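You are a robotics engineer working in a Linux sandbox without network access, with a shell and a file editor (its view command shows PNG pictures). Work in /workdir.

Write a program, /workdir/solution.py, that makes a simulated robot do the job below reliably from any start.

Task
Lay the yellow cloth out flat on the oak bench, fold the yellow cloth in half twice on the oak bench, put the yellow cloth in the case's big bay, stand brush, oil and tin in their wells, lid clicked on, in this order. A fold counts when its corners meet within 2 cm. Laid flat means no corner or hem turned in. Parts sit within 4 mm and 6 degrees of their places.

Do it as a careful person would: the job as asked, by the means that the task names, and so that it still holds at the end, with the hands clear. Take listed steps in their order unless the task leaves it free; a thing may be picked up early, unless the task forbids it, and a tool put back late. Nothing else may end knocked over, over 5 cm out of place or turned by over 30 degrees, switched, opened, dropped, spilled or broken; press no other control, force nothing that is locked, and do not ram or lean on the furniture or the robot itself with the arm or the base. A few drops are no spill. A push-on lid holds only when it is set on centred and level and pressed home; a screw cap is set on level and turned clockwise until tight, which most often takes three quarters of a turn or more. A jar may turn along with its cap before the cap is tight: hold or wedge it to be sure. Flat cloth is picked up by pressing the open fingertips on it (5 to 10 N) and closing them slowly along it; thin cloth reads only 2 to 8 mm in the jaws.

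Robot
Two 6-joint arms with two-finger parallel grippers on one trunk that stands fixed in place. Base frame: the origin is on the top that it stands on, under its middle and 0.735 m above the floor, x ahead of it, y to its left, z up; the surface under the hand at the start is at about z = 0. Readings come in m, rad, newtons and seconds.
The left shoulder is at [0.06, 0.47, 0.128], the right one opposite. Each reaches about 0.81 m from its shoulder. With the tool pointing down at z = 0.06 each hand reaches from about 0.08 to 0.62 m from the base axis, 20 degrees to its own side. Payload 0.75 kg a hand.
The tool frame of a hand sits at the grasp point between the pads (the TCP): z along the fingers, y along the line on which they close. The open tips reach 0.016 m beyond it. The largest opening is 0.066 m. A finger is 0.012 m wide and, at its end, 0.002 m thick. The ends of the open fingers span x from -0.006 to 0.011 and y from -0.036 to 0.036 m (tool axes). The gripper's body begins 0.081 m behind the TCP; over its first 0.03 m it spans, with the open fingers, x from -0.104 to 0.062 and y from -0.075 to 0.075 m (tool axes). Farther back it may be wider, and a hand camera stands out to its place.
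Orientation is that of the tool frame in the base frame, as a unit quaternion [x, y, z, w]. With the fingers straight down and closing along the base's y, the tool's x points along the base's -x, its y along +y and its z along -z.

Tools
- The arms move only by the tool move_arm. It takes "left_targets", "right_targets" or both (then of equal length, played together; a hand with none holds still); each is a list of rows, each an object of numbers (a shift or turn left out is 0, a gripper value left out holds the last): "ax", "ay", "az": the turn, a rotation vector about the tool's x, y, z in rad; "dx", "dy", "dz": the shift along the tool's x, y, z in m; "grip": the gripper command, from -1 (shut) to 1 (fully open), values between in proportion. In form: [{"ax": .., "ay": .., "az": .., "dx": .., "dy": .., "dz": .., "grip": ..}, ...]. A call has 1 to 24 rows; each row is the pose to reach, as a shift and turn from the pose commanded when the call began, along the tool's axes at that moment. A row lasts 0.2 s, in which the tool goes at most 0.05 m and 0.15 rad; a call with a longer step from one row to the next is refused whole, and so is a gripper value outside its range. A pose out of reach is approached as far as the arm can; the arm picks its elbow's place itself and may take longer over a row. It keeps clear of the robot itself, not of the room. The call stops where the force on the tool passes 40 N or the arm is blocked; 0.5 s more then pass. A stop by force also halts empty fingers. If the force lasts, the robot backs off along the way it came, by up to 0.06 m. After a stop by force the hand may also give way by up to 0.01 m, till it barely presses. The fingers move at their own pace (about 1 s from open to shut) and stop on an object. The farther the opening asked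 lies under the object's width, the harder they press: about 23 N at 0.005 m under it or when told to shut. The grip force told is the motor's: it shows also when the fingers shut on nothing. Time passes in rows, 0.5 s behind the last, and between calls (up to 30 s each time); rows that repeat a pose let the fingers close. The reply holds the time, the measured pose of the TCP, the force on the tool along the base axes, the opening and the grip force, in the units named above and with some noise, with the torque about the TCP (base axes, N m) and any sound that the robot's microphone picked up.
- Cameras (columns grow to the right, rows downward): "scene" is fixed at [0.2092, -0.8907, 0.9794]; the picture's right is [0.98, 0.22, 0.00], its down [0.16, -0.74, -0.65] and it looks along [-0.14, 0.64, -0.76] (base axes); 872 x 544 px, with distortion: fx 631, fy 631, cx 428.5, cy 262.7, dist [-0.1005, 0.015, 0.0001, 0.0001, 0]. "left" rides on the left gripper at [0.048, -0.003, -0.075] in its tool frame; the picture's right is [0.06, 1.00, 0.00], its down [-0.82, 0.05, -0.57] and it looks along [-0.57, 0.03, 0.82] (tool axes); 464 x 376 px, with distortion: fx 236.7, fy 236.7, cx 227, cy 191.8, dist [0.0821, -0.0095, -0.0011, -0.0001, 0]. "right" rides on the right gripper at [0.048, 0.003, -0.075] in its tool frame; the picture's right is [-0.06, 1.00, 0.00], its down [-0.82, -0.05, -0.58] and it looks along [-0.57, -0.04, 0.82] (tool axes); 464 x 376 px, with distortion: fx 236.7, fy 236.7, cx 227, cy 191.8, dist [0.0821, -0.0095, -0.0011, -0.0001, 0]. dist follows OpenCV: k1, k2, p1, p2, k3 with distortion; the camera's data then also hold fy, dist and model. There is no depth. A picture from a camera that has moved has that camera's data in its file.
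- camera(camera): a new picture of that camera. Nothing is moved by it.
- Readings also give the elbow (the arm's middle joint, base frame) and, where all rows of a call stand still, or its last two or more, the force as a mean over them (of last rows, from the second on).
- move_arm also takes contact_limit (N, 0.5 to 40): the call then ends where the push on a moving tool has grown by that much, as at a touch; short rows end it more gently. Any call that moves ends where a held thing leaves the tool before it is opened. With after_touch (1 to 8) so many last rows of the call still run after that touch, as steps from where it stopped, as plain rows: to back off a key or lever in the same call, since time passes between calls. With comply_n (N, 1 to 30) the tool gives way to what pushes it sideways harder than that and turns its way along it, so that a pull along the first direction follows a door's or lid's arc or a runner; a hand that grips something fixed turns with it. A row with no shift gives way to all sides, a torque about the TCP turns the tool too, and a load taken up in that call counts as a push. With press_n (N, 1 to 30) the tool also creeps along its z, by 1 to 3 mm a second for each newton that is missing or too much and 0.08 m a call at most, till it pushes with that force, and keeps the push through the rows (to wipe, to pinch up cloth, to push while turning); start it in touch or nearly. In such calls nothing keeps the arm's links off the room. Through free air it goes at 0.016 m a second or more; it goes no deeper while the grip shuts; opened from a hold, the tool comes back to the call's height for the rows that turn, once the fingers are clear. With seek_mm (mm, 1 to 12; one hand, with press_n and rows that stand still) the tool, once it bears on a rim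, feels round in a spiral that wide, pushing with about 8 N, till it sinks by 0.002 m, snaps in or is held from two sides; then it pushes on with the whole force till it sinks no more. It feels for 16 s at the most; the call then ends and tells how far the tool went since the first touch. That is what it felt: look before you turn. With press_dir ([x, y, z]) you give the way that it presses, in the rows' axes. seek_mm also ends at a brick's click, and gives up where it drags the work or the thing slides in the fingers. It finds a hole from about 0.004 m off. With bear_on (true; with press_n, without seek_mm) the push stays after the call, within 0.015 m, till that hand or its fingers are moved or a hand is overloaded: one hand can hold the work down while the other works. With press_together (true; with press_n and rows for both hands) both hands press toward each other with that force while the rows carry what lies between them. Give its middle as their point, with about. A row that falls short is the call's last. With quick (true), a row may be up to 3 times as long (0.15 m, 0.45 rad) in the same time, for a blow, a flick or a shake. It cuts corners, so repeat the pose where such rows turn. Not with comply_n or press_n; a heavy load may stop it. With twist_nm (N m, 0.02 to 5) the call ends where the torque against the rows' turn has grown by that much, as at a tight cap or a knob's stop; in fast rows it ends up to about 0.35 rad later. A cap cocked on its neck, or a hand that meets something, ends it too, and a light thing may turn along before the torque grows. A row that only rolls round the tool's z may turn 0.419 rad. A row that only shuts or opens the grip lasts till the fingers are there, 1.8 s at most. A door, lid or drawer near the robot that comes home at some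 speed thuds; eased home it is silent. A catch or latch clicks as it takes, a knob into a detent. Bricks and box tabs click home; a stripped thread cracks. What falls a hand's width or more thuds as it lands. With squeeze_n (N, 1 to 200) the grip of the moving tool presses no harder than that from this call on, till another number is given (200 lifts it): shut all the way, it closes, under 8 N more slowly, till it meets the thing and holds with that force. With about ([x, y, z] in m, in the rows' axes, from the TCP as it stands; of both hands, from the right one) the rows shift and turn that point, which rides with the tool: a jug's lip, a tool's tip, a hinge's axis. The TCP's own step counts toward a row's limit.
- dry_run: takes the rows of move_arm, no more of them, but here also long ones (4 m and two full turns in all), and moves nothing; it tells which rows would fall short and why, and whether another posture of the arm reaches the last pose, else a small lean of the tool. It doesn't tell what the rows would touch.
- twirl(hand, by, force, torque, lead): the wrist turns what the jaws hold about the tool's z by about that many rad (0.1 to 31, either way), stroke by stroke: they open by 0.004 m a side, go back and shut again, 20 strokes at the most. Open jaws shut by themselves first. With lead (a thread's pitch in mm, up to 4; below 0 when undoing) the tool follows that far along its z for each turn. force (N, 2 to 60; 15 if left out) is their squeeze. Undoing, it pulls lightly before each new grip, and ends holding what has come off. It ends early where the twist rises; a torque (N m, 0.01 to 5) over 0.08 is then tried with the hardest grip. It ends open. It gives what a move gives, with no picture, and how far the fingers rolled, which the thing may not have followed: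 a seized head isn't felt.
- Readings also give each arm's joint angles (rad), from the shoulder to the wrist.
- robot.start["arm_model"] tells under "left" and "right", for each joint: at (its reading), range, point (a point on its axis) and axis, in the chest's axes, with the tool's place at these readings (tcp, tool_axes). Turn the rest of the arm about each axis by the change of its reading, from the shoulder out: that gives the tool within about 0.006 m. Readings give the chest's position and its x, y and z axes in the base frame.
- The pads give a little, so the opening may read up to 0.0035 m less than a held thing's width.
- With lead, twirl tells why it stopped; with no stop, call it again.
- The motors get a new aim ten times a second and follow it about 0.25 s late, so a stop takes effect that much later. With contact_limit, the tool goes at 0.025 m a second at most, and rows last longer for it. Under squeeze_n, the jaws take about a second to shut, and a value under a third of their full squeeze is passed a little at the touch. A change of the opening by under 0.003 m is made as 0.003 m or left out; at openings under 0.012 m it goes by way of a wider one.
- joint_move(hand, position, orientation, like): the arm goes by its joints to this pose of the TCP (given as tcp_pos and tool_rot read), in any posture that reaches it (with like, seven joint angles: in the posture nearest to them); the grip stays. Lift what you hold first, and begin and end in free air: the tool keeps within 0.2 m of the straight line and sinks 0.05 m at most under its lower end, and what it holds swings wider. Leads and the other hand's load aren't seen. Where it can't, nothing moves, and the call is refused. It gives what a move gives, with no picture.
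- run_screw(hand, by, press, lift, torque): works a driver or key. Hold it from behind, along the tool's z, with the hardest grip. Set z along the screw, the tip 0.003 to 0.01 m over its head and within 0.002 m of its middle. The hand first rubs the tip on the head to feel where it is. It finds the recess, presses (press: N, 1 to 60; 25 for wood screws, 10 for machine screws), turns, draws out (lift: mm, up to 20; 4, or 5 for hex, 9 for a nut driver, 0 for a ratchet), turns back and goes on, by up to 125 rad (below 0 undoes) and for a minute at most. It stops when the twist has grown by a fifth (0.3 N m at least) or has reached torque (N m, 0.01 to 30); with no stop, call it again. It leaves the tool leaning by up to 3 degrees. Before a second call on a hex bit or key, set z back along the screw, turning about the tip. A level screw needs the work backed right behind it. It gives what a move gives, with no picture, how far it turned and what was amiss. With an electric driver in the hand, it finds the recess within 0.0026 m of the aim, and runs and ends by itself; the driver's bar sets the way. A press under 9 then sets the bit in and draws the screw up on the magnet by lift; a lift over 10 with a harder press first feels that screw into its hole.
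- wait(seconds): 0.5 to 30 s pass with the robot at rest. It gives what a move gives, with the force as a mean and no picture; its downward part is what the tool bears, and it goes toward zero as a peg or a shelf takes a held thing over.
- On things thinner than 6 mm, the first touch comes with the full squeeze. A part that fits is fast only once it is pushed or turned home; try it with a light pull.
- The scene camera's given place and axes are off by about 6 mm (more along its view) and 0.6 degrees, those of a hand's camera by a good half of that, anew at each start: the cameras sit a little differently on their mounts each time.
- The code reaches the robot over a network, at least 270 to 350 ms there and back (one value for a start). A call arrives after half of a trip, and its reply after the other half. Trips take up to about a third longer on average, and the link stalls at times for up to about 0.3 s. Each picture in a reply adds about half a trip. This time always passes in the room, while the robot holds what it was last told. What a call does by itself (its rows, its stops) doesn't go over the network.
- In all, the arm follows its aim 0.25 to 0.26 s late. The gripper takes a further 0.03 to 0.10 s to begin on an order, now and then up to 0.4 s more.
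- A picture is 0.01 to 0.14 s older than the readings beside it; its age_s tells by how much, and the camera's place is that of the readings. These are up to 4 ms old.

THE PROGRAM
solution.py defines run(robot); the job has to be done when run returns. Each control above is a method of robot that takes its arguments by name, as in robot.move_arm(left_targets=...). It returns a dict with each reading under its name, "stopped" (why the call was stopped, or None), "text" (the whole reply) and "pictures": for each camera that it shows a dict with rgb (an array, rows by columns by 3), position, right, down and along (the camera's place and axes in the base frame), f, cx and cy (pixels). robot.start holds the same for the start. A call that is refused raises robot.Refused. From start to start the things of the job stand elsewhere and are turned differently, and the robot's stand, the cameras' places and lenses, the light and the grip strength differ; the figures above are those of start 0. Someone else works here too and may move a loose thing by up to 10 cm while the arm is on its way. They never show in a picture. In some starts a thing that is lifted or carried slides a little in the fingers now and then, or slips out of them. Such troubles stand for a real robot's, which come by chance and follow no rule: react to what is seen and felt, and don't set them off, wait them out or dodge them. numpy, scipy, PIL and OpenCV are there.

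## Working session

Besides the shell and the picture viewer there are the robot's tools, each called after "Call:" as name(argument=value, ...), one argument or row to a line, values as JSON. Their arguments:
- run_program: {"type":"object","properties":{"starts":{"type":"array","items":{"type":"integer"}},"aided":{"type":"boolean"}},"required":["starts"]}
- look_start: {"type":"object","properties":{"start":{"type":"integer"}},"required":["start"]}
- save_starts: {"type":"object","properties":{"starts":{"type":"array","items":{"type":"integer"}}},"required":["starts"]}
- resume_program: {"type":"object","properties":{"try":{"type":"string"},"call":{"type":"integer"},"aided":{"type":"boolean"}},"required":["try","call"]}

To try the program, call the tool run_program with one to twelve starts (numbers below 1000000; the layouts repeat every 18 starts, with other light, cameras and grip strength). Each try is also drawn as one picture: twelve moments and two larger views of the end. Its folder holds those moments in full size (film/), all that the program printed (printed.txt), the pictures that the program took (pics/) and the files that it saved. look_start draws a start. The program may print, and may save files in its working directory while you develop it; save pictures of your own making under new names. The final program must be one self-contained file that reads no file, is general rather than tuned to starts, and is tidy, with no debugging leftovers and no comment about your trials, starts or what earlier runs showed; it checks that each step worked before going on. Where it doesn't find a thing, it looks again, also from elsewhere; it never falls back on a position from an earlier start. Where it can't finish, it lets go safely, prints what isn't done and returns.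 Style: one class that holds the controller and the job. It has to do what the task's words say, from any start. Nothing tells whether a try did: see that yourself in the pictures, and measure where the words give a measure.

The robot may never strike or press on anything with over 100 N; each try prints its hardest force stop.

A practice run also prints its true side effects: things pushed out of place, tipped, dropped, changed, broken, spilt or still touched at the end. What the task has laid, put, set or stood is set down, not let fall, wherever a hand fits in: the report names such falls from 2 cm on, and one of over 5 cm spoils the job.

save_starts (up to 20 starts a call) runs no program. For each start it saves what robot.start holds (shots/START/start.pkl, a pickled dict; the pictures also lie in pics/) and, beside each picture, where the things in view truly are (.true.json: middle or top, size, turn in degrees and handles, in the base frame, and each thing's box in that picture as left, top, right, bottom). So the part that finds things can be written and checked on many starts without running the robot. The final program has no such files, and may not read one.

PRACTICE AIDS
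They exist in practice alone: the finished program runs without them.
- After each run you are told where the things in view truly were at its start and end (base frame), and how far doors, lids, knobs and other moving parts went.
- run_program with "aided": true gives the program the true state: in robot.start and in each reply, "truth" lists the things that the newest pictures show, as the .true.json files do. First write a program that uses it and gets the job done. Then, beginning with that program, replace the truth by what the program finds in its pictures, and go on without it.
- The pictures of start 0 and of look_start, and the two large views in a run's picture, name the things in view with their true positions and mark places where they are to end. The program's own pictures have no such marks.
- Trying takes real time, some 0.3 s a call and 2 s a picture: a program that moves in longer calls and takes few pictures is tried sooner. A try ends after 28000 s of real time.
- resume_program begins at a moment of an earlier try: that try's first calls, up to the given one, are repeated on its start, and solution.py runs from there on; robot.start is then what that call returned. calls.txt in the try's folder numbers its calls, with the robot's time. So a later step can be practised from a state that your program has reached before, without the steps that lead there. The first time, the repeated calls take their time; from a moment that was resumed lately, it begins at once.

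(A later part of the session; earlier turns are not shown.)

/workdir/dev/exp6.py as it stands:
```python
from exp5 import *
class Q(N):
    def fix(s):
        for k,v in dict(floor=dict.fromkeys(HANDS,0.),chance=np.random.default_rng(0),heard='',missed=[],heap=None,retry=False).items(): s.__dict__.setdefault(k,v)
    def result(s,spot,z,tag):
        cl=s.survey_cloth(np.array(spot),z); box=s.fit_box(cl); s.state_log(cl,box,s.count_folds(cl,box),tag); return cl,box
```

View /workdir/tmp/a.png

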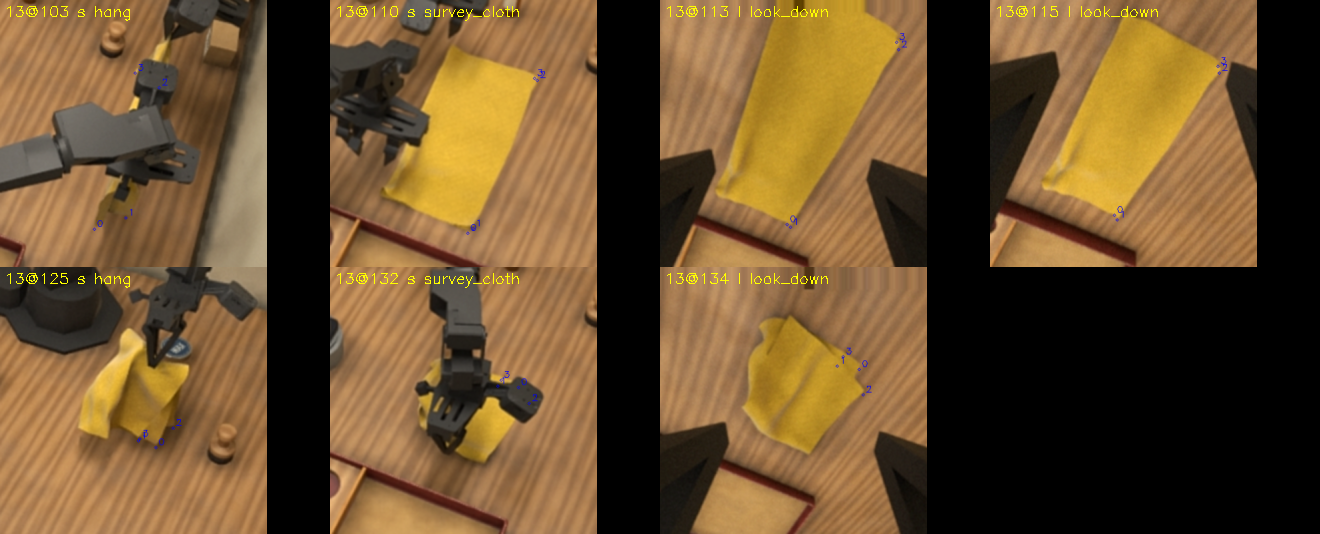

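```bash
cd /workdir; ls dev dev/parts; wc -l dev/parts/*; cat solution.py
```

```text
dev:
__pycache__
build.py
cam.py
casefit.py
close.py
crops.py
ear.py
ed.py
exp.py
exp2.py
exp3.py
exp4.py
exp5.py
exp6.py
f2.py
fake.py
foldlog.py
hooks.py
job.py
kin.py
kinks.py
l.sh
lg.sh
lib.py
maps.py
mont.py
moved.py
parts
parts_040
parts_051
parts_052
parts_old1
pics.py
prof.py
sc.py
seg.py
show.py
summ.py
t1.py
t10.py
t11.py
t12.py
t13.py
t14.py
t15.py
t2.py
t3.py
t4.py
t5.py
t6.py
t7.py
t8.py
t9.py
tcol.py
tcover.py
tdet.py
tdet2.py
tgeo.py
tgeo2.py
tin.py
tin2.py
tq.py
trelay.py
zoom.py

dev/parts:
00_head.py
10_motion.py
20_calib.py
30_cloth_see.py
40_cloth_do.py
45_fold.py
50_things_see.py
60_things_do.py
90_work.py
   289 dev/parts/00_head.py
   334 dev/parts/10_motion.py
   281 dev/parts/20_calib.py
   108 dev/parts/30_cloth_see.py
   306 dev/parts/40_cloth_do.py
   159 dev/parts/45_fold.py
   146 dev/parts/50_things_see.py
   274 dev/parts/60_things_do.py
    33 dev/parts/90_work.py
  1930 total
import sys; sys.path.insert(0,'/workdir/dev')
from exp6 import *
class Exp(Q):
    def work(s):
        s.fix(); s.made=0; cl,box=s.old('040_start13',87); s.C('start')
        for k,f in enumerate(FOLDS):
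            p=s.plan_fold(f,box)
            if not p or not s.fold(f,p): return
            cl,box=s.result(f.start+0.235*along(f.way),.004+.002*k,k+1)
def run(robot): launch(Exp,robot,'/workdir/runs/040_start13/ck_87.pkl')
```

```bash
cd /workdir/dev; cat parts/00_head* parts/10_motion* parts/45_fold*
```

```text
"""Lay out and fold the cloth, then pack cloth, brush, oil and tin into the care case.

The joint readings are off by some degrees, so the program first calibrates both arms and all
cameras on the case. From then on every pose is the true pose of the middle between the fingertips.
"""
from itertools import combinations, product
from types import SimpleNamespace

import cv2
import numpy as np
from scipy.ndimage import gaussian_filter1d, map_coordinates, minimum_filter1d
from scipy.optimize import least_squares
from scipy.spatial.transform import Rotation

HANDS = ("left", "right")
UP = np.array([0.0, 0.0, 1.0])

# The robot.
TIP = np.array([0.003, 0.0, 0.016])  # middle between the fingertips, tool frame
OPEN = 0.066
FINGERS_DOWN = np.diag([-1.0, 1.0, -1.0])
VIEW_ANGLE = 0.38  # between the fingers' direction and the camera's best line of sight
ELBOW_LIMIT = 0.555  # the bench stands in a corner: an elbow's y stays under this
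# Balls (x, y, z, radius; from the fingertips, tool axes) that enclose a gripper.
GRIPPER = np.array([[0, 0, -0.014, 0.018], [0.047, 0, -0.098, 0.018], [-0.085, 0, -0.125, 0.034], [-0.04, 0, -0.135, 0.025],
                    [0, 0, -0.16, 0.04], [0, 0, -0.215, 0.045]]
                   + [[0, side * y, z, radius] for side in (1, -1) for y, z, radius in
                      ((0.022, -0.04, 0.026), (0.03, -0.075, 0.027), (0.052, -0.108, 0.028), (0.018, -0.112, 0.033))])
MAST_RADIUS = 0.05  # the trunk's mast stands on the origin
SHOULDERS = {"left": np.array([0.06, 0.47]), "right": np.array([0.06, -0.47])}
# Spread of an arm's errors: joint offsets, base shift, turn and shift of the camera on its mount.
ARM_SPREAD = np.r_[np.radians([2, 1, 1, 3, 2, 2]), [0.005] * 3, [0.007] * 3, [0.004] * 3]
SCENE_SPREAD = np.r_[[0.012] * 3, [0.008] * 3]

# The bench.
BACK_WALL = 0.61
BENCH_MIDDLE, BENCH_HALF = np.array([0.19, 0.03]), np.array([0.35, 0.57])  # of the part where things may stand
# Where (x, y, yaw) the left hand looks for the things from; the right one's places are mirrored.
LOOKOUTS = ((0.25, 0.25, -1.6), (0.25, 0.2, 1.6), (0.3, 0.35, 0.8), (0.25, 0.1, 0.8), (0.35, 0.4, -2.8), (0.15, 0.25, -2.8),
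            (0.25, 0.2, -2.0), (0.3, 0.35, 0.4), (0.35, 0.15, -0.8))
STORE_SPOTS = [np.array(spot) for spot in product(np.arange(0.28, 0.49, 0.025), (0.4, 0.45, 0.5))]
RELAY_SPOTS = ((0.22, -0.02), (0.3, 0.0), (0.2, 0.06), (0.3, 0.05))  # which both hands reach

# The case in its own frame: x points from the wells to the big bay.
CASE_HALF = (0.158, 0.114)
CASE_WALL, CASE_RIM, CASE_FLOOR, CASE_BLOCK = 0.004, 0.031, 0.004, 0.020
BAY_MIDDLE, BAY_HALF = np.array([0.047, 0.0, CASE_FLOOR]), np.array([0.107, 0.11])
WELLS = {"brush": (-0.1115, -0.068, 0.022), "oil": (-0.1115, -0.005, 0.016), "tin": (-0.1115, 0.065, 0.027)}

# The things: radius, height, and the height and width at which the fingertips take them. They are known by their level rims:
# height, radius, the arc that shows (rad, to both sides of the camera) and the tone inside. `base` shows when they are held.
THINGS = {"tin": SimpleNamespace(radius=0.026, height=0.025, hold=0.017, width=0.052,
                                 rims=((0.025, 0.0244, 0.1, 1.45, "wax"), (0.025, 0.0244, 1.7, 3.05, "wax")),
                                 base=((0.0, 0.026, 0.05, 0.9, "bright"),)),
          "lid": SimpleNamespace(radius=0.0285, height=0.012, hold=0.004, width=0.057,
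                                 rims=((0.012, 0.0281, 0.1, 1.45, "blue"), (0.012, 0.0281, 1.7, 3.05, "blue")),
                                 base=((0.012, 0.0281, 0.05, 1.0, "blue"),)),
          "oil": SimpleNamespace(radius=0.015, height=0.080, hold=0.035, width=0.030,
                                 rims=((0.08, 0.009, 1.3, 3.05, "grey"), (0.05, 0.0147, 1.2, 1.9, "amber")),
                                 base=((0.0, 0.015, 0.05, 0.9, "yellow"),)),
          "brush": SimpleNamespace(radius=0.021, height=0.064, hold=0.04, width=0.027,
                                   rims=((0.0157, 0.021, 0.05, 0.6, "wood"), (0.0157, 0.021, 0.6, 1.1, "wood"),
                                         (0.0, 0.0208, 0.05, 1.0, "bristle")),
                                   base=((0.0157, 0.021, 0.05, 0.9, "bright"),))}
LID_SEAT = 0.016  # of the lid's lower rim over the tin's foot, once it has clicked

# The cloth.
LAYER, PRESSED_LAYER = 0.002, 0.00115  # its thickness
ROUNDS = 14  # of spreading and folding, at the most
CLOTH_SPOT = np.array([0.29, 0.045])  # the middle of the bench, where both hands reach
MAP_RANGE = ((-0.1, 0.63), (-0.42, 0.48))  # of the bench, mapped at 1 mm
# Hand positions (x, z) that lay hanging cloth down toward the robot and away from it; the hem is dragged straight first.
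LAY_NEAR = ((0.55, 0.335), (0.52, 0.3), (0.39, 0.25), (0.31, 0.19), (0.22, 0.09), (0.17, 0.025), (0.145, 0.011))
LAY_FAR = ((0.11, 0.335), (0.125, 0.3), (0.25, 0.252), (0.32, 0.19), (0.405, 0.09), (0.45, 0.025), (0.475, 0.011))
RIDGE_OPENING = 0.064
CORNER_SPOTS = ((0.004, 0.004), (0.016, 0.012))  # where a released corner is pressed flat, forward and outward of the pinch
# The folds: the hands and where they pinch along the middle line, the layers beneath them and the force that takes them all,
# how long the halves hang from the fingertips, and from where and which way they are laid down.
FOLDS = (SimpleNamespace(pinches={"left": -0.13, "right": 0.13}, layers=1, press=12, hang=0.115, start=(0.49, 0.045), way=np.pi),
         SimpleNamespace(pinches={"left": 0.025}, layers=2, press=20, hang=0.135, start=(0.28, 0.235), way=-np.pi / 2))
# How far a hand has gone as it lays the halves down, its height as a share of their length, and how it leans ahead.
DRAPE = ((0.0, 1.1, 0.4), (0.14, 0.74, 0.3), (0.21, 0.52, 0.2), (0.26, 0.28, 0.1), (0.285, 0.11, 0.0))


class Unfinished(Exception):
    """A step could not be done."""


def turn(vector):
    """Rotation matrix of a rotation vector."""
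    return cv2.Rodrigues(np.asarray(vector, float))[0]


def turn_of(matrix):
    """Rotation vector of a rotation matrix."""
    return Rotation.from_matrix(matrix).as_rotvec()


def about_y(angle):
    c, s = np.cos(angle), np.sin(angle)
    return np.array([[c, 0, s], [0, 1, 0], [-s, 0, c]])


def about_z(angle):
    c, s = np.cos(angle), np.sin(angle)
    return np.array([[c, -s, 0], [s, c, 0], [0, 0, 1]])


def unit(vector):
    vector = np.asarray(vector, float)
    return vector / (np.linalg.norm(vector, axis=-1, keepdims=True) + 1e-12)


def norm(vector):
    return np.linalg.norm(vector, axis=-1)


def heading(vector):
    return float(np.arctan2(vector[1], vector[0]))


def along(angle):
    return np.array([np.cos(angle), np.sin(angle)])


def wrap(angle):
    return (angle + np.pi) % (2 * np.pi) - np.pi


def at(xy, z):
    return np.array([xy[0], xy[1], z], float)


def hand_down(yaw, lean=(0.0, 0.0)):
    """Fingers down and closing across `yaw`, which the camera faces; `lean` tips them that way (rad)."""
    return turn([lean[1], -lean[0], 0.0]) @ about_z(yaw) @ FINGERS_DOWN


def hand_viewing(tip, target, yaw):
    """A hand at `tip` whose camera has `target` in the clear part of its picture, short of the fingers."""
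    way = np.asarray(target) - tip
    aside = VIEW_ANGLE - np.arctan2(0.048, norm(way) + 0.091)
    return hand_down(yaw, unit(way[:2]) * np.arctan2(norm(way[:2]), -way[2])) @ about_y(aside)


def project(view, points):
    """Pixels at which a view shows points of the base frame."""
    local = (np.asarray(points, float) - view.pos) @ view.rot
    depth = np.maximum(local[..., 2], 1e-3)
    x, y = local[..., 0] / depth, local[..., 1] / depth
    r2 = np.minimum(x * x + y * y, 3.0)
    k1, k2, p1, p2, k3 = view.dist
    radial = 1 + r2 * (k1 + r2 * (k2 + r2 * k3))
    u = x * radial + 2 * p1 * x * y + p2 * (r2 + 2 * x * x)
    v = y * radial + 2 * p2 * x * y + p1 * (r2 + 2 * y * y)
    return np.stack([view.lens[0, 0] * u + view.lens[0, 2], view.lens[1, 1] * v + view.lens[1, 2]], -1)


def on_plane(view, pixels, z):
    """Points at height z that a view shows at these pixels."""
    flat = cv2.undistortPoints(np.asarray(pixels, float).reshape(-1, 1, 2), view.lens, view.dist).reshape(-1, 2)
    rays = np.c_[flat, np.ones(len(flat))] @ view.rot.T
    return view.pos + rays * ((z - view.pos[2]) / np.minimum(rays[:, 2], -1e-3))[:, None]


def sample(image, pixels, outside=0.0):
    return map_coordinates(image, [pixels[..., 1], pixels[..., 0]], order=1, cval=outside, output=np.float32)


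def in_picture(view, pixels, margin=3):
    height, width = view.rgb.shape[:2]
    return ((pixels > margin) & (pixels < [width - 1 - margin, height - 1 - margin])).all(-1)


def grid(x_range, y_range, step, z):
    """Points of a level plane as an array [ix, iy, 3]."""
    x, y = np.meshgrid(np.arange(*x_range, step), np.arange(*y_range, step), indexing="ij")
    return np.stack([x, y, np.full_like(x, z)], -1)


def around(point, reach, step):
    """Level points in a square round a point."""
    span = (-reach, reach + step / 2)
    return point + grid(span, span, step, 0.0).reshape(-1, 3)


def ramp(values, zero, one):
    return np.clip((values - zero) / (one - zero), 0, 1)


def disc(radius):
    return cv2.getStructuringElement(cv2.MORPH_ELLIPSE, (2 * radius + 1, 2 * radius + 1))


def edge_line(start, end, outward, count):
    """Points along a straight edge, its direction there, and the way to its outer side."""
    points = np.linspace(start, end, count)
    return np.stack([points, np.tile(unit(np.subtract(end, start)), (count, 1)), np.tile(outward, (count, 1))])


def edge_ring(middle, radius, count):
    """The same for a level circle."""
    angles = np.linspace(0, 2 * np.pi, count, endpoint=False)
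    outward = np.c_[np.cos(angles), np.sin(angles), np.zeros(count)]
    return np.stack([middle + radius * outward, np.cross(UP, outward), outward])


def find_edges(view, edges, image, reach, least, gate=None):
    """Where `image` rises most toward the outer side of each model edge point, within `reach` pixels.

    Returns which points were found, their pixels and the edge normals in the picture.
    """
    points, tangents, outward = edges
    pixels = project(view, points)
    ways = unit(project(view, points + 1e-3 * tangents) - pixels)
    normals = np.c_[-ways[:, 1], ways[:, 0]]
    normals *= np.sign(((project(view, points + 1e-3 * outward) - pixels) * normals).sum(1))[:, None]
    steps = np.arange(-reach, reach + 0.1, 0.5)
    across = normals[:, None]
    spots = pixels[:, None] + across * steps[:, None]
    rise = (sample(image, spots + across) - sample(image, spots - across)) * in_picture(view, spots)
    if gate is not None:
        rise *= gate(spots, across)
    rows, best = np.arange(len(points)), rise.argmax(1)
    inner = np.clip(best, 1, len(steps) - 2)
    before, peak, after = (rise[rows, inner + k] for k in (-1, 0, 1))
    shift = steps[inner] + 0.5 * np.clip(0.5 * (before - after) / np.minimum(before - 2 * peak + after, -1e-6), -1, 1)
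    found = (best == inner) & (peak > least) & (before > 0) & (after > 0) & ((points - view.pos) @ view.rot[:, 2] > 0.02)
    return found, pixels + normals * shift[:, None], normals


def balls(tip, rotation):
    return tip + GRIPPER[:, :3] @ rotation.T


def hands_gap(one, another):
    """Clear distance between two grippers at these poses."""
    return (norm(balls(*one)[:, None] - balls(*another)) - GRIPPER[:, 3] - GRIPPER[:, 3:]).min()


def room_gap(tip, rotation):
    """Clear distance of a gripper from the mast, the shoulders and the wall behind the bench."""
    middles = balls(tip, rotation)
    body = tip + rotation @ [-0.021, 0.0, -0.11]
    local = (np.array([at(shoulder, min(body[2], 0.19)) for shoulder in SHOULDERS.values()]) - body) @ rotation
    return min((np.minimum(norm(middles[:, :2]) - MAST_RADIUS, BACK_WALL - middles[:, 0]) - GRIPPER[:, 3]).min(),
               norm(np.maximum(np.abs(local) - [0.083, 0.075, 0.015], 0.0)).min() - 0.062)


def finger_points(tip, rotation, opening):
    """Points on the outer sides of the fingers."""
    outline = np.array([[x, side * (opening / 2 + y), z] for side in (1, -1) for x in (-0.006, 0.006)
                        for y, z in ((0.002, 0.0), (0.014, -0.011), (0.026, -0.021), (0.036, -0.03), (0.045, -0.038))])
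    return tip + outline @ rotation.T


def other(hand):
    return HANDS[hand == "left"]


def map_points(cells):
    """Base-frame x, y of (row, column) cells of the bench's map."""
    return np.asarray(cells) * 0.001 + [MAP_RANGE[0][0], MAP_RANGE[1][0]]


def resample(outline, step=0.001):
    """A closed outline with evenly spaced points."""
    closed = np.vstack([outline, outline[:1]])
    run = np.r_[0, np.cumsum(norm(np.diff(closed, axis=0)))]
    even = np.arange(0, run[-1], step)
    return np.c_[np.interp(even, run, closed[:, 0]), np.interp(even, run, closed[:, 1])]


def tip_angles(outline, reach):
    """Inner angle at each point of an anticlockwise outline, between the points `reach` steps before and after."""
    ahead, behind = np.roll(outline, -reach, 0) - outline, np.roll(outline, reach, 0) - outline
    return np.arctan2(cross(ahead, behind), (ahead * behind).sum(1)) % (2 * np.pi)


def cloth_tip(point, inward, layers=1, pointed=True, score=0.0):
    """A place on the cloth's outline to pinch at, with the outer finger coming down `outside` beyond it."""
    return SimpleNamespace(point=point, inward=inward, layers=layers, pointed=pointed, score=score,
                           opening={1: 0.042, 2: 0.05, 4: 0.056}[layers], outside=0.01 if layers == 1 else 0.009)


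def cross(a, b):
    return a[..., 0] * b[..., 1] - a[..., 1] * b[..., 0]


class Job:
    """The controller and the job."""

    def __init__(self, robot):
        self.robot = robot
        self.reading = robot.start
        self.arms = {hand: self.describe_arm(hand) for hand in HANDS}
        self.errors = {"left": np.zeros(15), "right": np.zeros(15), "scene": np.zeros(6)}
        self.sightings = []
        self.wood = {}
        self.case = None
        self.places = {}
        self.feet = {}
        self.packed = []
        self.heap = None
        self.retry = False
        self.heard = ""
        self.done = []
        self.missed = []
        self.chance = np.random.default_rng(0)
        self.last_round = SimpleNamespace(points=[], edge=False, area=0.0)
        self.floor = dict.fromkeys(HANDS, 0.0)

    # ------------------------------------------------------------------ kinematics

    def describe_arm(self, hand):
        """Link sizes, joint ranges, camera mount and command state of one arm."""
        model = self.robot.start["arm_model"][hand]
        points = np.array(model["point"])
        sense = np.sign(model["axis"][0][2])
        upper = points[3] - points[1]
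        crank = np.arcsin(upper[:2] @ along(sense * model["at"][0]) / norm(upper)) - model["at"][1]
        zero = np.array([0, crank, -crank, 0, 0, 0])
        position, rotation = self.read_tool(hand)
        picture = self.robot.start["pictures"][hand]
< truncated lines 325-516 >
...ts."""
        return self.move({hand: list(points)}, **options)

    def route(self, hand, start, end, height):
        """Waypoints from one pose to another: up to `height`, round the shoulder, and down."""
        shoulder = SHOULDERS[hand]
        ways = [tip[:2] - shoulder for tip, _ in (start, end)]
        first, last = (np.array([norm(way), heading(way), max(tip[2], height)]) for way, (tip, _) in zip(ways, (start, end)))
        count = max(1, int(np.ceil(max(norm(ways[1] - ways[0]) / 0.12, abs(last[1] - first[1]) / 0.35))))
        points = []
        for (radius, angle, z), (_, turned) in zip(np.linspace(first, last, count + 1),
                                                   [start] + self.between(hand, start, end, count)):
            point = at(shoulder + radius * along(angle), z)
            points.append((point, self.reachable(hand, point, turned, 0.05)))
        return points[int(start[0][2] > height - 0.005):len(points) - int(end[0][2] > height - 0.005)] + [end]

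    def clearance(self, points, spare=None):
        """Least distance of points from the case, the heap of cloth and the things on the bench, but for `spare`.

        A fourth column makes the points balls of that radius.
        """
        points, radii = points[:, :3], points[:, 3:].sum(1)
        gaps = [np.maximum(norm(points[:, :2] - foot[:2]) - THINGS[name].radius, points[:, 2] - foot[2] - THINGS[name].height) - radii
                for name, foot in self.feet.items() if name != spare and (name, spare) != ("tin", "lid")]
        if self.case is not None:
            local = np.abs((points - at(self.case, 0.0)) @ about_z(self.case[2]))
            outside = (local[:, :2] - CASE_HALF).max(1)
            gaps.append(np.minimum(np.maximum(np.abs(outside + CASE_WALL / 2) - CASE_WALL / 2, points[:, 2] - CASE_RIM),
                                   np.maximum(outside, points[:, 2] - CASE_FLOOR)) - radii)
        if self.heap is not None:
            cells = (points[:, :2] - map_points((0, 0))) * 1000
            gaps.append(np.maximum(np.maximum(sample(self.heap, cells[:, ::-1], 1.0), points[:, 2] - 0.035) - radii, 0.002))
        return min((gap.min() for gap in gaps), default=1.0)

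    def things_gap(self, tip, rotation, opening, spare=None):
        """The clearance of a gripper."""
        return min(self.clearance(np.c_[balls(tip, rotation), GRIPPER[:, 3]][1:], spare),
                   self.clearance(finger_points(tip, rotation, opening), spare))

    def way_gap(self, hand, points):
        """Least clearance of a hand, once under way, along these waypoints."""
        there = self.pose(other(hand))
        poses = [self.pose(hand)]
        for point in points:
            poses += self.between(hand, poses[-1], point, 3)
        return min(min(hands_gap(pose, there) - 0.01, room_gap(*pose), self.things_gap(*pose, OPEN),
                       self.slack(hand, *pose) + 0.01) for pose in poses[1:])

    def travel(self, hand, tip, rotation, opening=None, height=0.14, **options):
        """One hand to a pose, over whatever stands on the bench and round the other hand."""
        start, end = self.pose(hand), (np.asarray(tip, float), rotation)
        way = self.route(hand, start, end, height)
        gap = self.way_gap(hand, way)
        wanted = min(0.012, self.way_gap(hand, [start]), hands_gap(end, self.pose(other(hand))) - 0.01,
                     room_gap(*end), self.things_gap(*end, OPEN)) - 0.003
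        for reach, rise, angle in product((0.07, 0.14), (0.02, 0.1), np.arange(8) * np.pi / 4):
            if gap >= wanted:
                break
            shift = at(reach * along(angle), rise)
            leave, arrive = (start[0] + shift, start[1]), (end[0] + shift, end[1])
            for detour in ([leave] + self.route(hand, leave, end, height), self.route(hand, start, arrive, height) + [end]):
                gap, way = max((gap, way), (self.way_gap(hand, detour), detour), key=lambda entry: entry[0])
        if gap < wanted:
            self.note("tight way", hand, round(gap, 3), start[0], end[0], np.min([[hands_gap(p, self.pose(other(hand))), room_gap(*p), self.things_gap(*p, OPEN), self.slack(hand, *p)] for p in way], axis=0), self.angles_for(hand, *start), self.angles_for(hand, *end))
        return self.go(hand, *[(*point, opening) for point in way], **options)

    def settle(self, *hands, within=0.001, tries=3):
        """Trim the hands onto their goals."""
        for _ in range(tries):
            off = [hand for hand in hands if norm(self.pose(hand)[0] - self.arms[hand].goal[0]) > within]
            if not off:
                return
            self.move({hand: [self.arms[hand].goal] for hand in off})

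    def descend(self, hand, depth, step=0.002, push=3.5, trimmed=0.0):
        """Lower a hand from its goal in small steps until it bears with this force, or lags as if it did.

        For the first `trimmed` metres it is steered sideways too.
        """
        tip, rotation = self.arms[hand].goal
        forces, lags = [], []
        for drop in np.arange(step, depth + step / 2, step):
            stopped = self.go(hand, (tip - drop * UP, rotation), free=np.array([1, 1, 0]) * (drop < trimmed))
            forces.append(self.reading[f"{hand}_force"][2])
            lags.append(self.pose(hand)[0][2] - tip[2] + drop)
            friction = np.clip(np.median(forces[:3]), 4.5, 12.0)
            if stopped or forces[-1] > friction + push or lags[-1] > min(lags) + 0.0008 * push:
                break
        self.note("descend", hand, np.round(forces, 0), np.round(np.array(lags) * 1000, 1)[-4:], self.pose(hand)[0])

    def set_jaws(self, hands, openings, **options):
        """Run the jaws through these openings while the hands keep their commanded poses."""
        return self.send({hand: [(*self.arms[hand].command, opening) for opening in openings] for hand in hands},
                         **options)

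    def sync(self, hand):
        """Make the commanded pose known by a joint move to where the hand is."""
        arm = self.arms[hand]
        position, rotation = self.read_tool(hand)
        joints = np.insert((self.inverse(hand, position, rotation) - arm.zero) * arm.signs, 2, 0.0)
        try:
            self.call("joint_move", hand=hand, position=position.tolist(),
                      orientation=Rotation.from_matrix(rotation).as_quat().tolist(), like=joints.tolist())
        except self.robot.Refused:
            pass
        arm.command = (position, rotation)
        arm.goal = self.pose(hand)

    # ------------------------------------------------------------------ folding

    def plan_fold(self, fold, box):
        """Where the hands pinch the middle line that halves the cloth {hand: (point, yaw)}, or None."""
        sides = np.roll(box.corners, -1, 0) - box.corners
        ways = [sides[0] - sides[2], sides[1] - sides[3], sides[2] - sides[0], sides[3] - sides[1]]
        k = int(np.argmax([way @ along(fold.way) for way in ways]))
        if norm(ways[k]) < 0.5:
            return None
        line = unit(ways[(k + 1) % 4])
        pinches = {hand: (box.corners.mean(0) + offset * line, heading(line if hand == "left" else -line))
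                   for hand, offset in fold.pinches.items()}
        poses = {hand: (at(point, 0.0), hand_down(yaw)) for hand, (point, yaw) in pinches.items()}
        fits = all(self.slack(hand, *pose) > 0.05 and room_gap(*pose) > 0.01 and self.things_gap(*pose, OPEN) > 0.005
                   for hand, pose in poses.items())
        self.note("PLAN", pinches, fits)
        return pinches if fits else None

    def gather(self, pinches, fold):
        """Press the open fingertips on the cloth and close them, so that a ridge rises between them; says whether they hold it.

        The hands give way as they press, which brings both fingertips to bear alike.
        """
        hands = list(pinches)
        for hand, (point, yaw) in pinches.items():
            self.travel(hand, at(point, 0.04), hand_down(yaw), RIDGE_OPENING, height=0.09)
        self.settle(*hands, within=0.002)
        self.move({hand: [(at(point, 0.007 + PRESSED_LAYER * fold.layers), hand_down(yaw))]
                   for hand, (point, yaw) in pinches.items()}, step=0.008)
        pressing = dict(press_n=fold.press, comply_n=1)
        widest = RIDGE_OPENING
        for _ in range(3):
            self.set_jaws(hands, [widest] * 20, bear_on=True, **pressing)
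            self.roll_log(hands, 'level')
            stopped = self.set_jaws(hands, [*np.arange(widest, 0, -0.004)] + [0.0] * 5, **pressing)
            self.roll_log(hands, 'closed')
            widest = max(self.opening(hand) for hand in hands)
            if not stopped or widest < 0.004:
                break
        for hand in hands:
            self.arms[hand].command = self.read_tool(hand)
        self.move({hand: [(self.pose(hand)[0] + 0.035 * UP, self.pose(hand)[1])] for hand in hands}, step=0.01, free=False)
        for hand in hands:
            self.sync(hand)
        self.roll_log(hands, 'raised')
        return self.holds_cloth(*hands)

    def fold(self, fold, pinches):
        """Lift the cloth by its middle line, so that the halves hang together, and lay them down; says whether it was held."""
        hands = list(pinches)
        self.park(*(hand for hand in HANDS if hand not in hands))
        if not self.gather(pinches, fold):
            self.move({hand: [(at(self.pose(hand)[0], 0.012), self.pose(hand)[1])] for hand in hands}, step=0.01)
            self.let_go(*hands)
            return False
        forward, line = along(fold.way), along(fold.way + np.pi / 2)
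        middle = np.mean(list(fold.pinches.values()))

        def carry(stops, opening=None, **options):
            ways = {hand: [] for hand in hands}
            for (hand, offset), (gone, z, lean) in product(fold.pinches.items(), stops):
                tip = at(fold.start + gone * forward + (offset - middle) * line, z)
                ways[hand].append((tip, self.upright(hand, tip, heading(line if hand == "left" else -line), lean * forward), opening))
            self.move(ways, **options)

        stops = [(gone, share * fold.hang, lean) for gone, share, lean in DRAPE]
        self.move({hand: [(at(self.pose(hand)[0], 0.17), self.pose(hand)[1])] for hand in hands}, step=0.015)
        self.gaps('up')
        carry([(0.0, 0.17, stops[0][2])], step=0.02)
        self.settle(*hands, within=0.003)
        self.gaps('hang'); self.pic('scene', 'hang')
        for stop in stops:
            carry([stop], step=0.012); self.C('lay')
        self.roll_log(hands, 'down')
        held = self.holds_cloth(*hands)
        end, low, _ = stops[-1]
        carry([(end + ahead, z, 0.0) for ahead, z in ((0.0, low), (0.02, low), (0.02, low), (0.04, 0.02), (0.05, 0.025), (0.05, 0.06))],
              0.04, step=0.008)
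        self.gaps('folded')
        return held

    def count_folds(self, cloth, box):
        """How often the cloth lies folded, going by its outline; None unless it is flat or neatly folded."""
        if box is None:
            return None
        short, long = sorted((box.sides[::2], box.sides[1::2]), key=sum)
        if short.min() > 0.29 and cloth.area > 0.089 and box.bulge < 0.012:
            return 0 if (box.blunt < np.where(box.points < 2.05, 0.028, 0.016)).all() else None
        if long.min() > 0.29 and 0.135 < short.min() and short.max() < 0.175 and box.bulge < 0.014:
            return 1
        if box.sides.min() > 0.13 and box.sides.max() < 0.185 and box.bulge < 0.02:
            return 2
        return None

    def pack_cloth(self):
        """Lay the cloth flat, fold it twice and put it in the bay, starting over where a step has gone wrong."""
        made, spot = None, None
        for _ in range(ROUNDS):
            cloth = self.survey_cloth(spot, 0.003 + LAYER * (made or 0))
            box = self.fit_box(cloth)
            seen = self.count_folds(cloth, box)
            self.state_log(cloth, box, seen, made)
            made = seen if seen in (0, made) else None
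            if made == 2:
                self.find_case()
                if self.stow(box):
                    if self.lies_in_bay():
                        return
                    made, spot = None, None
                continue
            pinches = None if made is None else self.plan_fold(FOLDS[made], box)
            if pinches:
                fold = FOLDS[made]
                made += self.fold(fold, pinches)
                self.last_round = SimpleNamespace(points=[], edge=False, area=0.0)
                spot = fold.start + 0.235 * along(fold.way)
                continue
            plan = self.choose_spread(cloth)
            self.maps[-1]["tips"] = plan and plan.tips
            if plan is None or self.ground(np.c_[cloth.outline, 0 * cloth.outline[:, 0]]).mean() > 0.3 * CASE_BLOCK:
                self.fetch(cloth)
            else:
                self.spread(cloth, plan)
            made, spot = None, CLOTH_SPOT
        raise Unfinished("the cloth could not be laid flat, folded and put in the bay")

    def stow(self, box):
        """Draw the folded cloth by the middle of its right edge over the case's wall into the bay; says whether it took it."""
        hand = "right"
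        far, near = (box.corners[np.argmax(box.corners @ way)] for way in ([1, -1], [-1, -1]))
        inward = heading(far - near) + np.pi / 2
        bite = self.plan_bite(hand, cloth_tip((far + near) / 2, inward, layers=4, pointed=False), -1)
        self.park("left")
        if bite is None or not self.pinch(hand, bite):
            self.let_go(hand)
            return False
        self.go(hand, (at(bite.grip + 0.015 * along(inward), 0.055), bite.rotation), step=0.015)
        self.gaps('raised')
        self.left_behind(hand, bite)
        start, goal = bite.grip, self.from_case(BAY_MIDDLE + [0.0, -0.045, 0.0])[:2]
        swing = wrap(self.case[2] + np.pi / 2 - inward)
        tips = [(at(start + [min(1, 2 * share), share] * (goal - start), z), min(1, 2 * share))
                for share, z in ((0.1, 0.06), (0.5, 0.06), (0.75, 0.055), (0.92, 0.04), (1.0, 0.02))]
        self.go(hand, *[(tip, self.upright(hand, tip, bite.yaw + share * swing)) for tip, share in tips], step=0.012)
        self.gaps('in')
        self.let_go(hand)
        self.gaps('bay')
        return True

    def lies_in_bay(self):
        """Look whether the cloth lies folded between the bay's walls."""
        cloth = self.map_cloth([self.find_case()], 0.012)
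        if cloth is None:
            return False
        local = (cloth.outline - self.case[:2]) @ about_z(self.case[2])[:2, :2]
        box = self.fit_box(cloth)
        self.state_log(cloth, box, self.count_folds(cloth, box), 'bay')
        self.note("bay margin", (BAY_HALF - np.abs(local - BAY_MIDDLE[:2]).max(0)))
        return (np.abs(local - BAY_MIDDLE[:2]) < BAY_HALF).all() and self.count_folds(cloth, box) == 2
```

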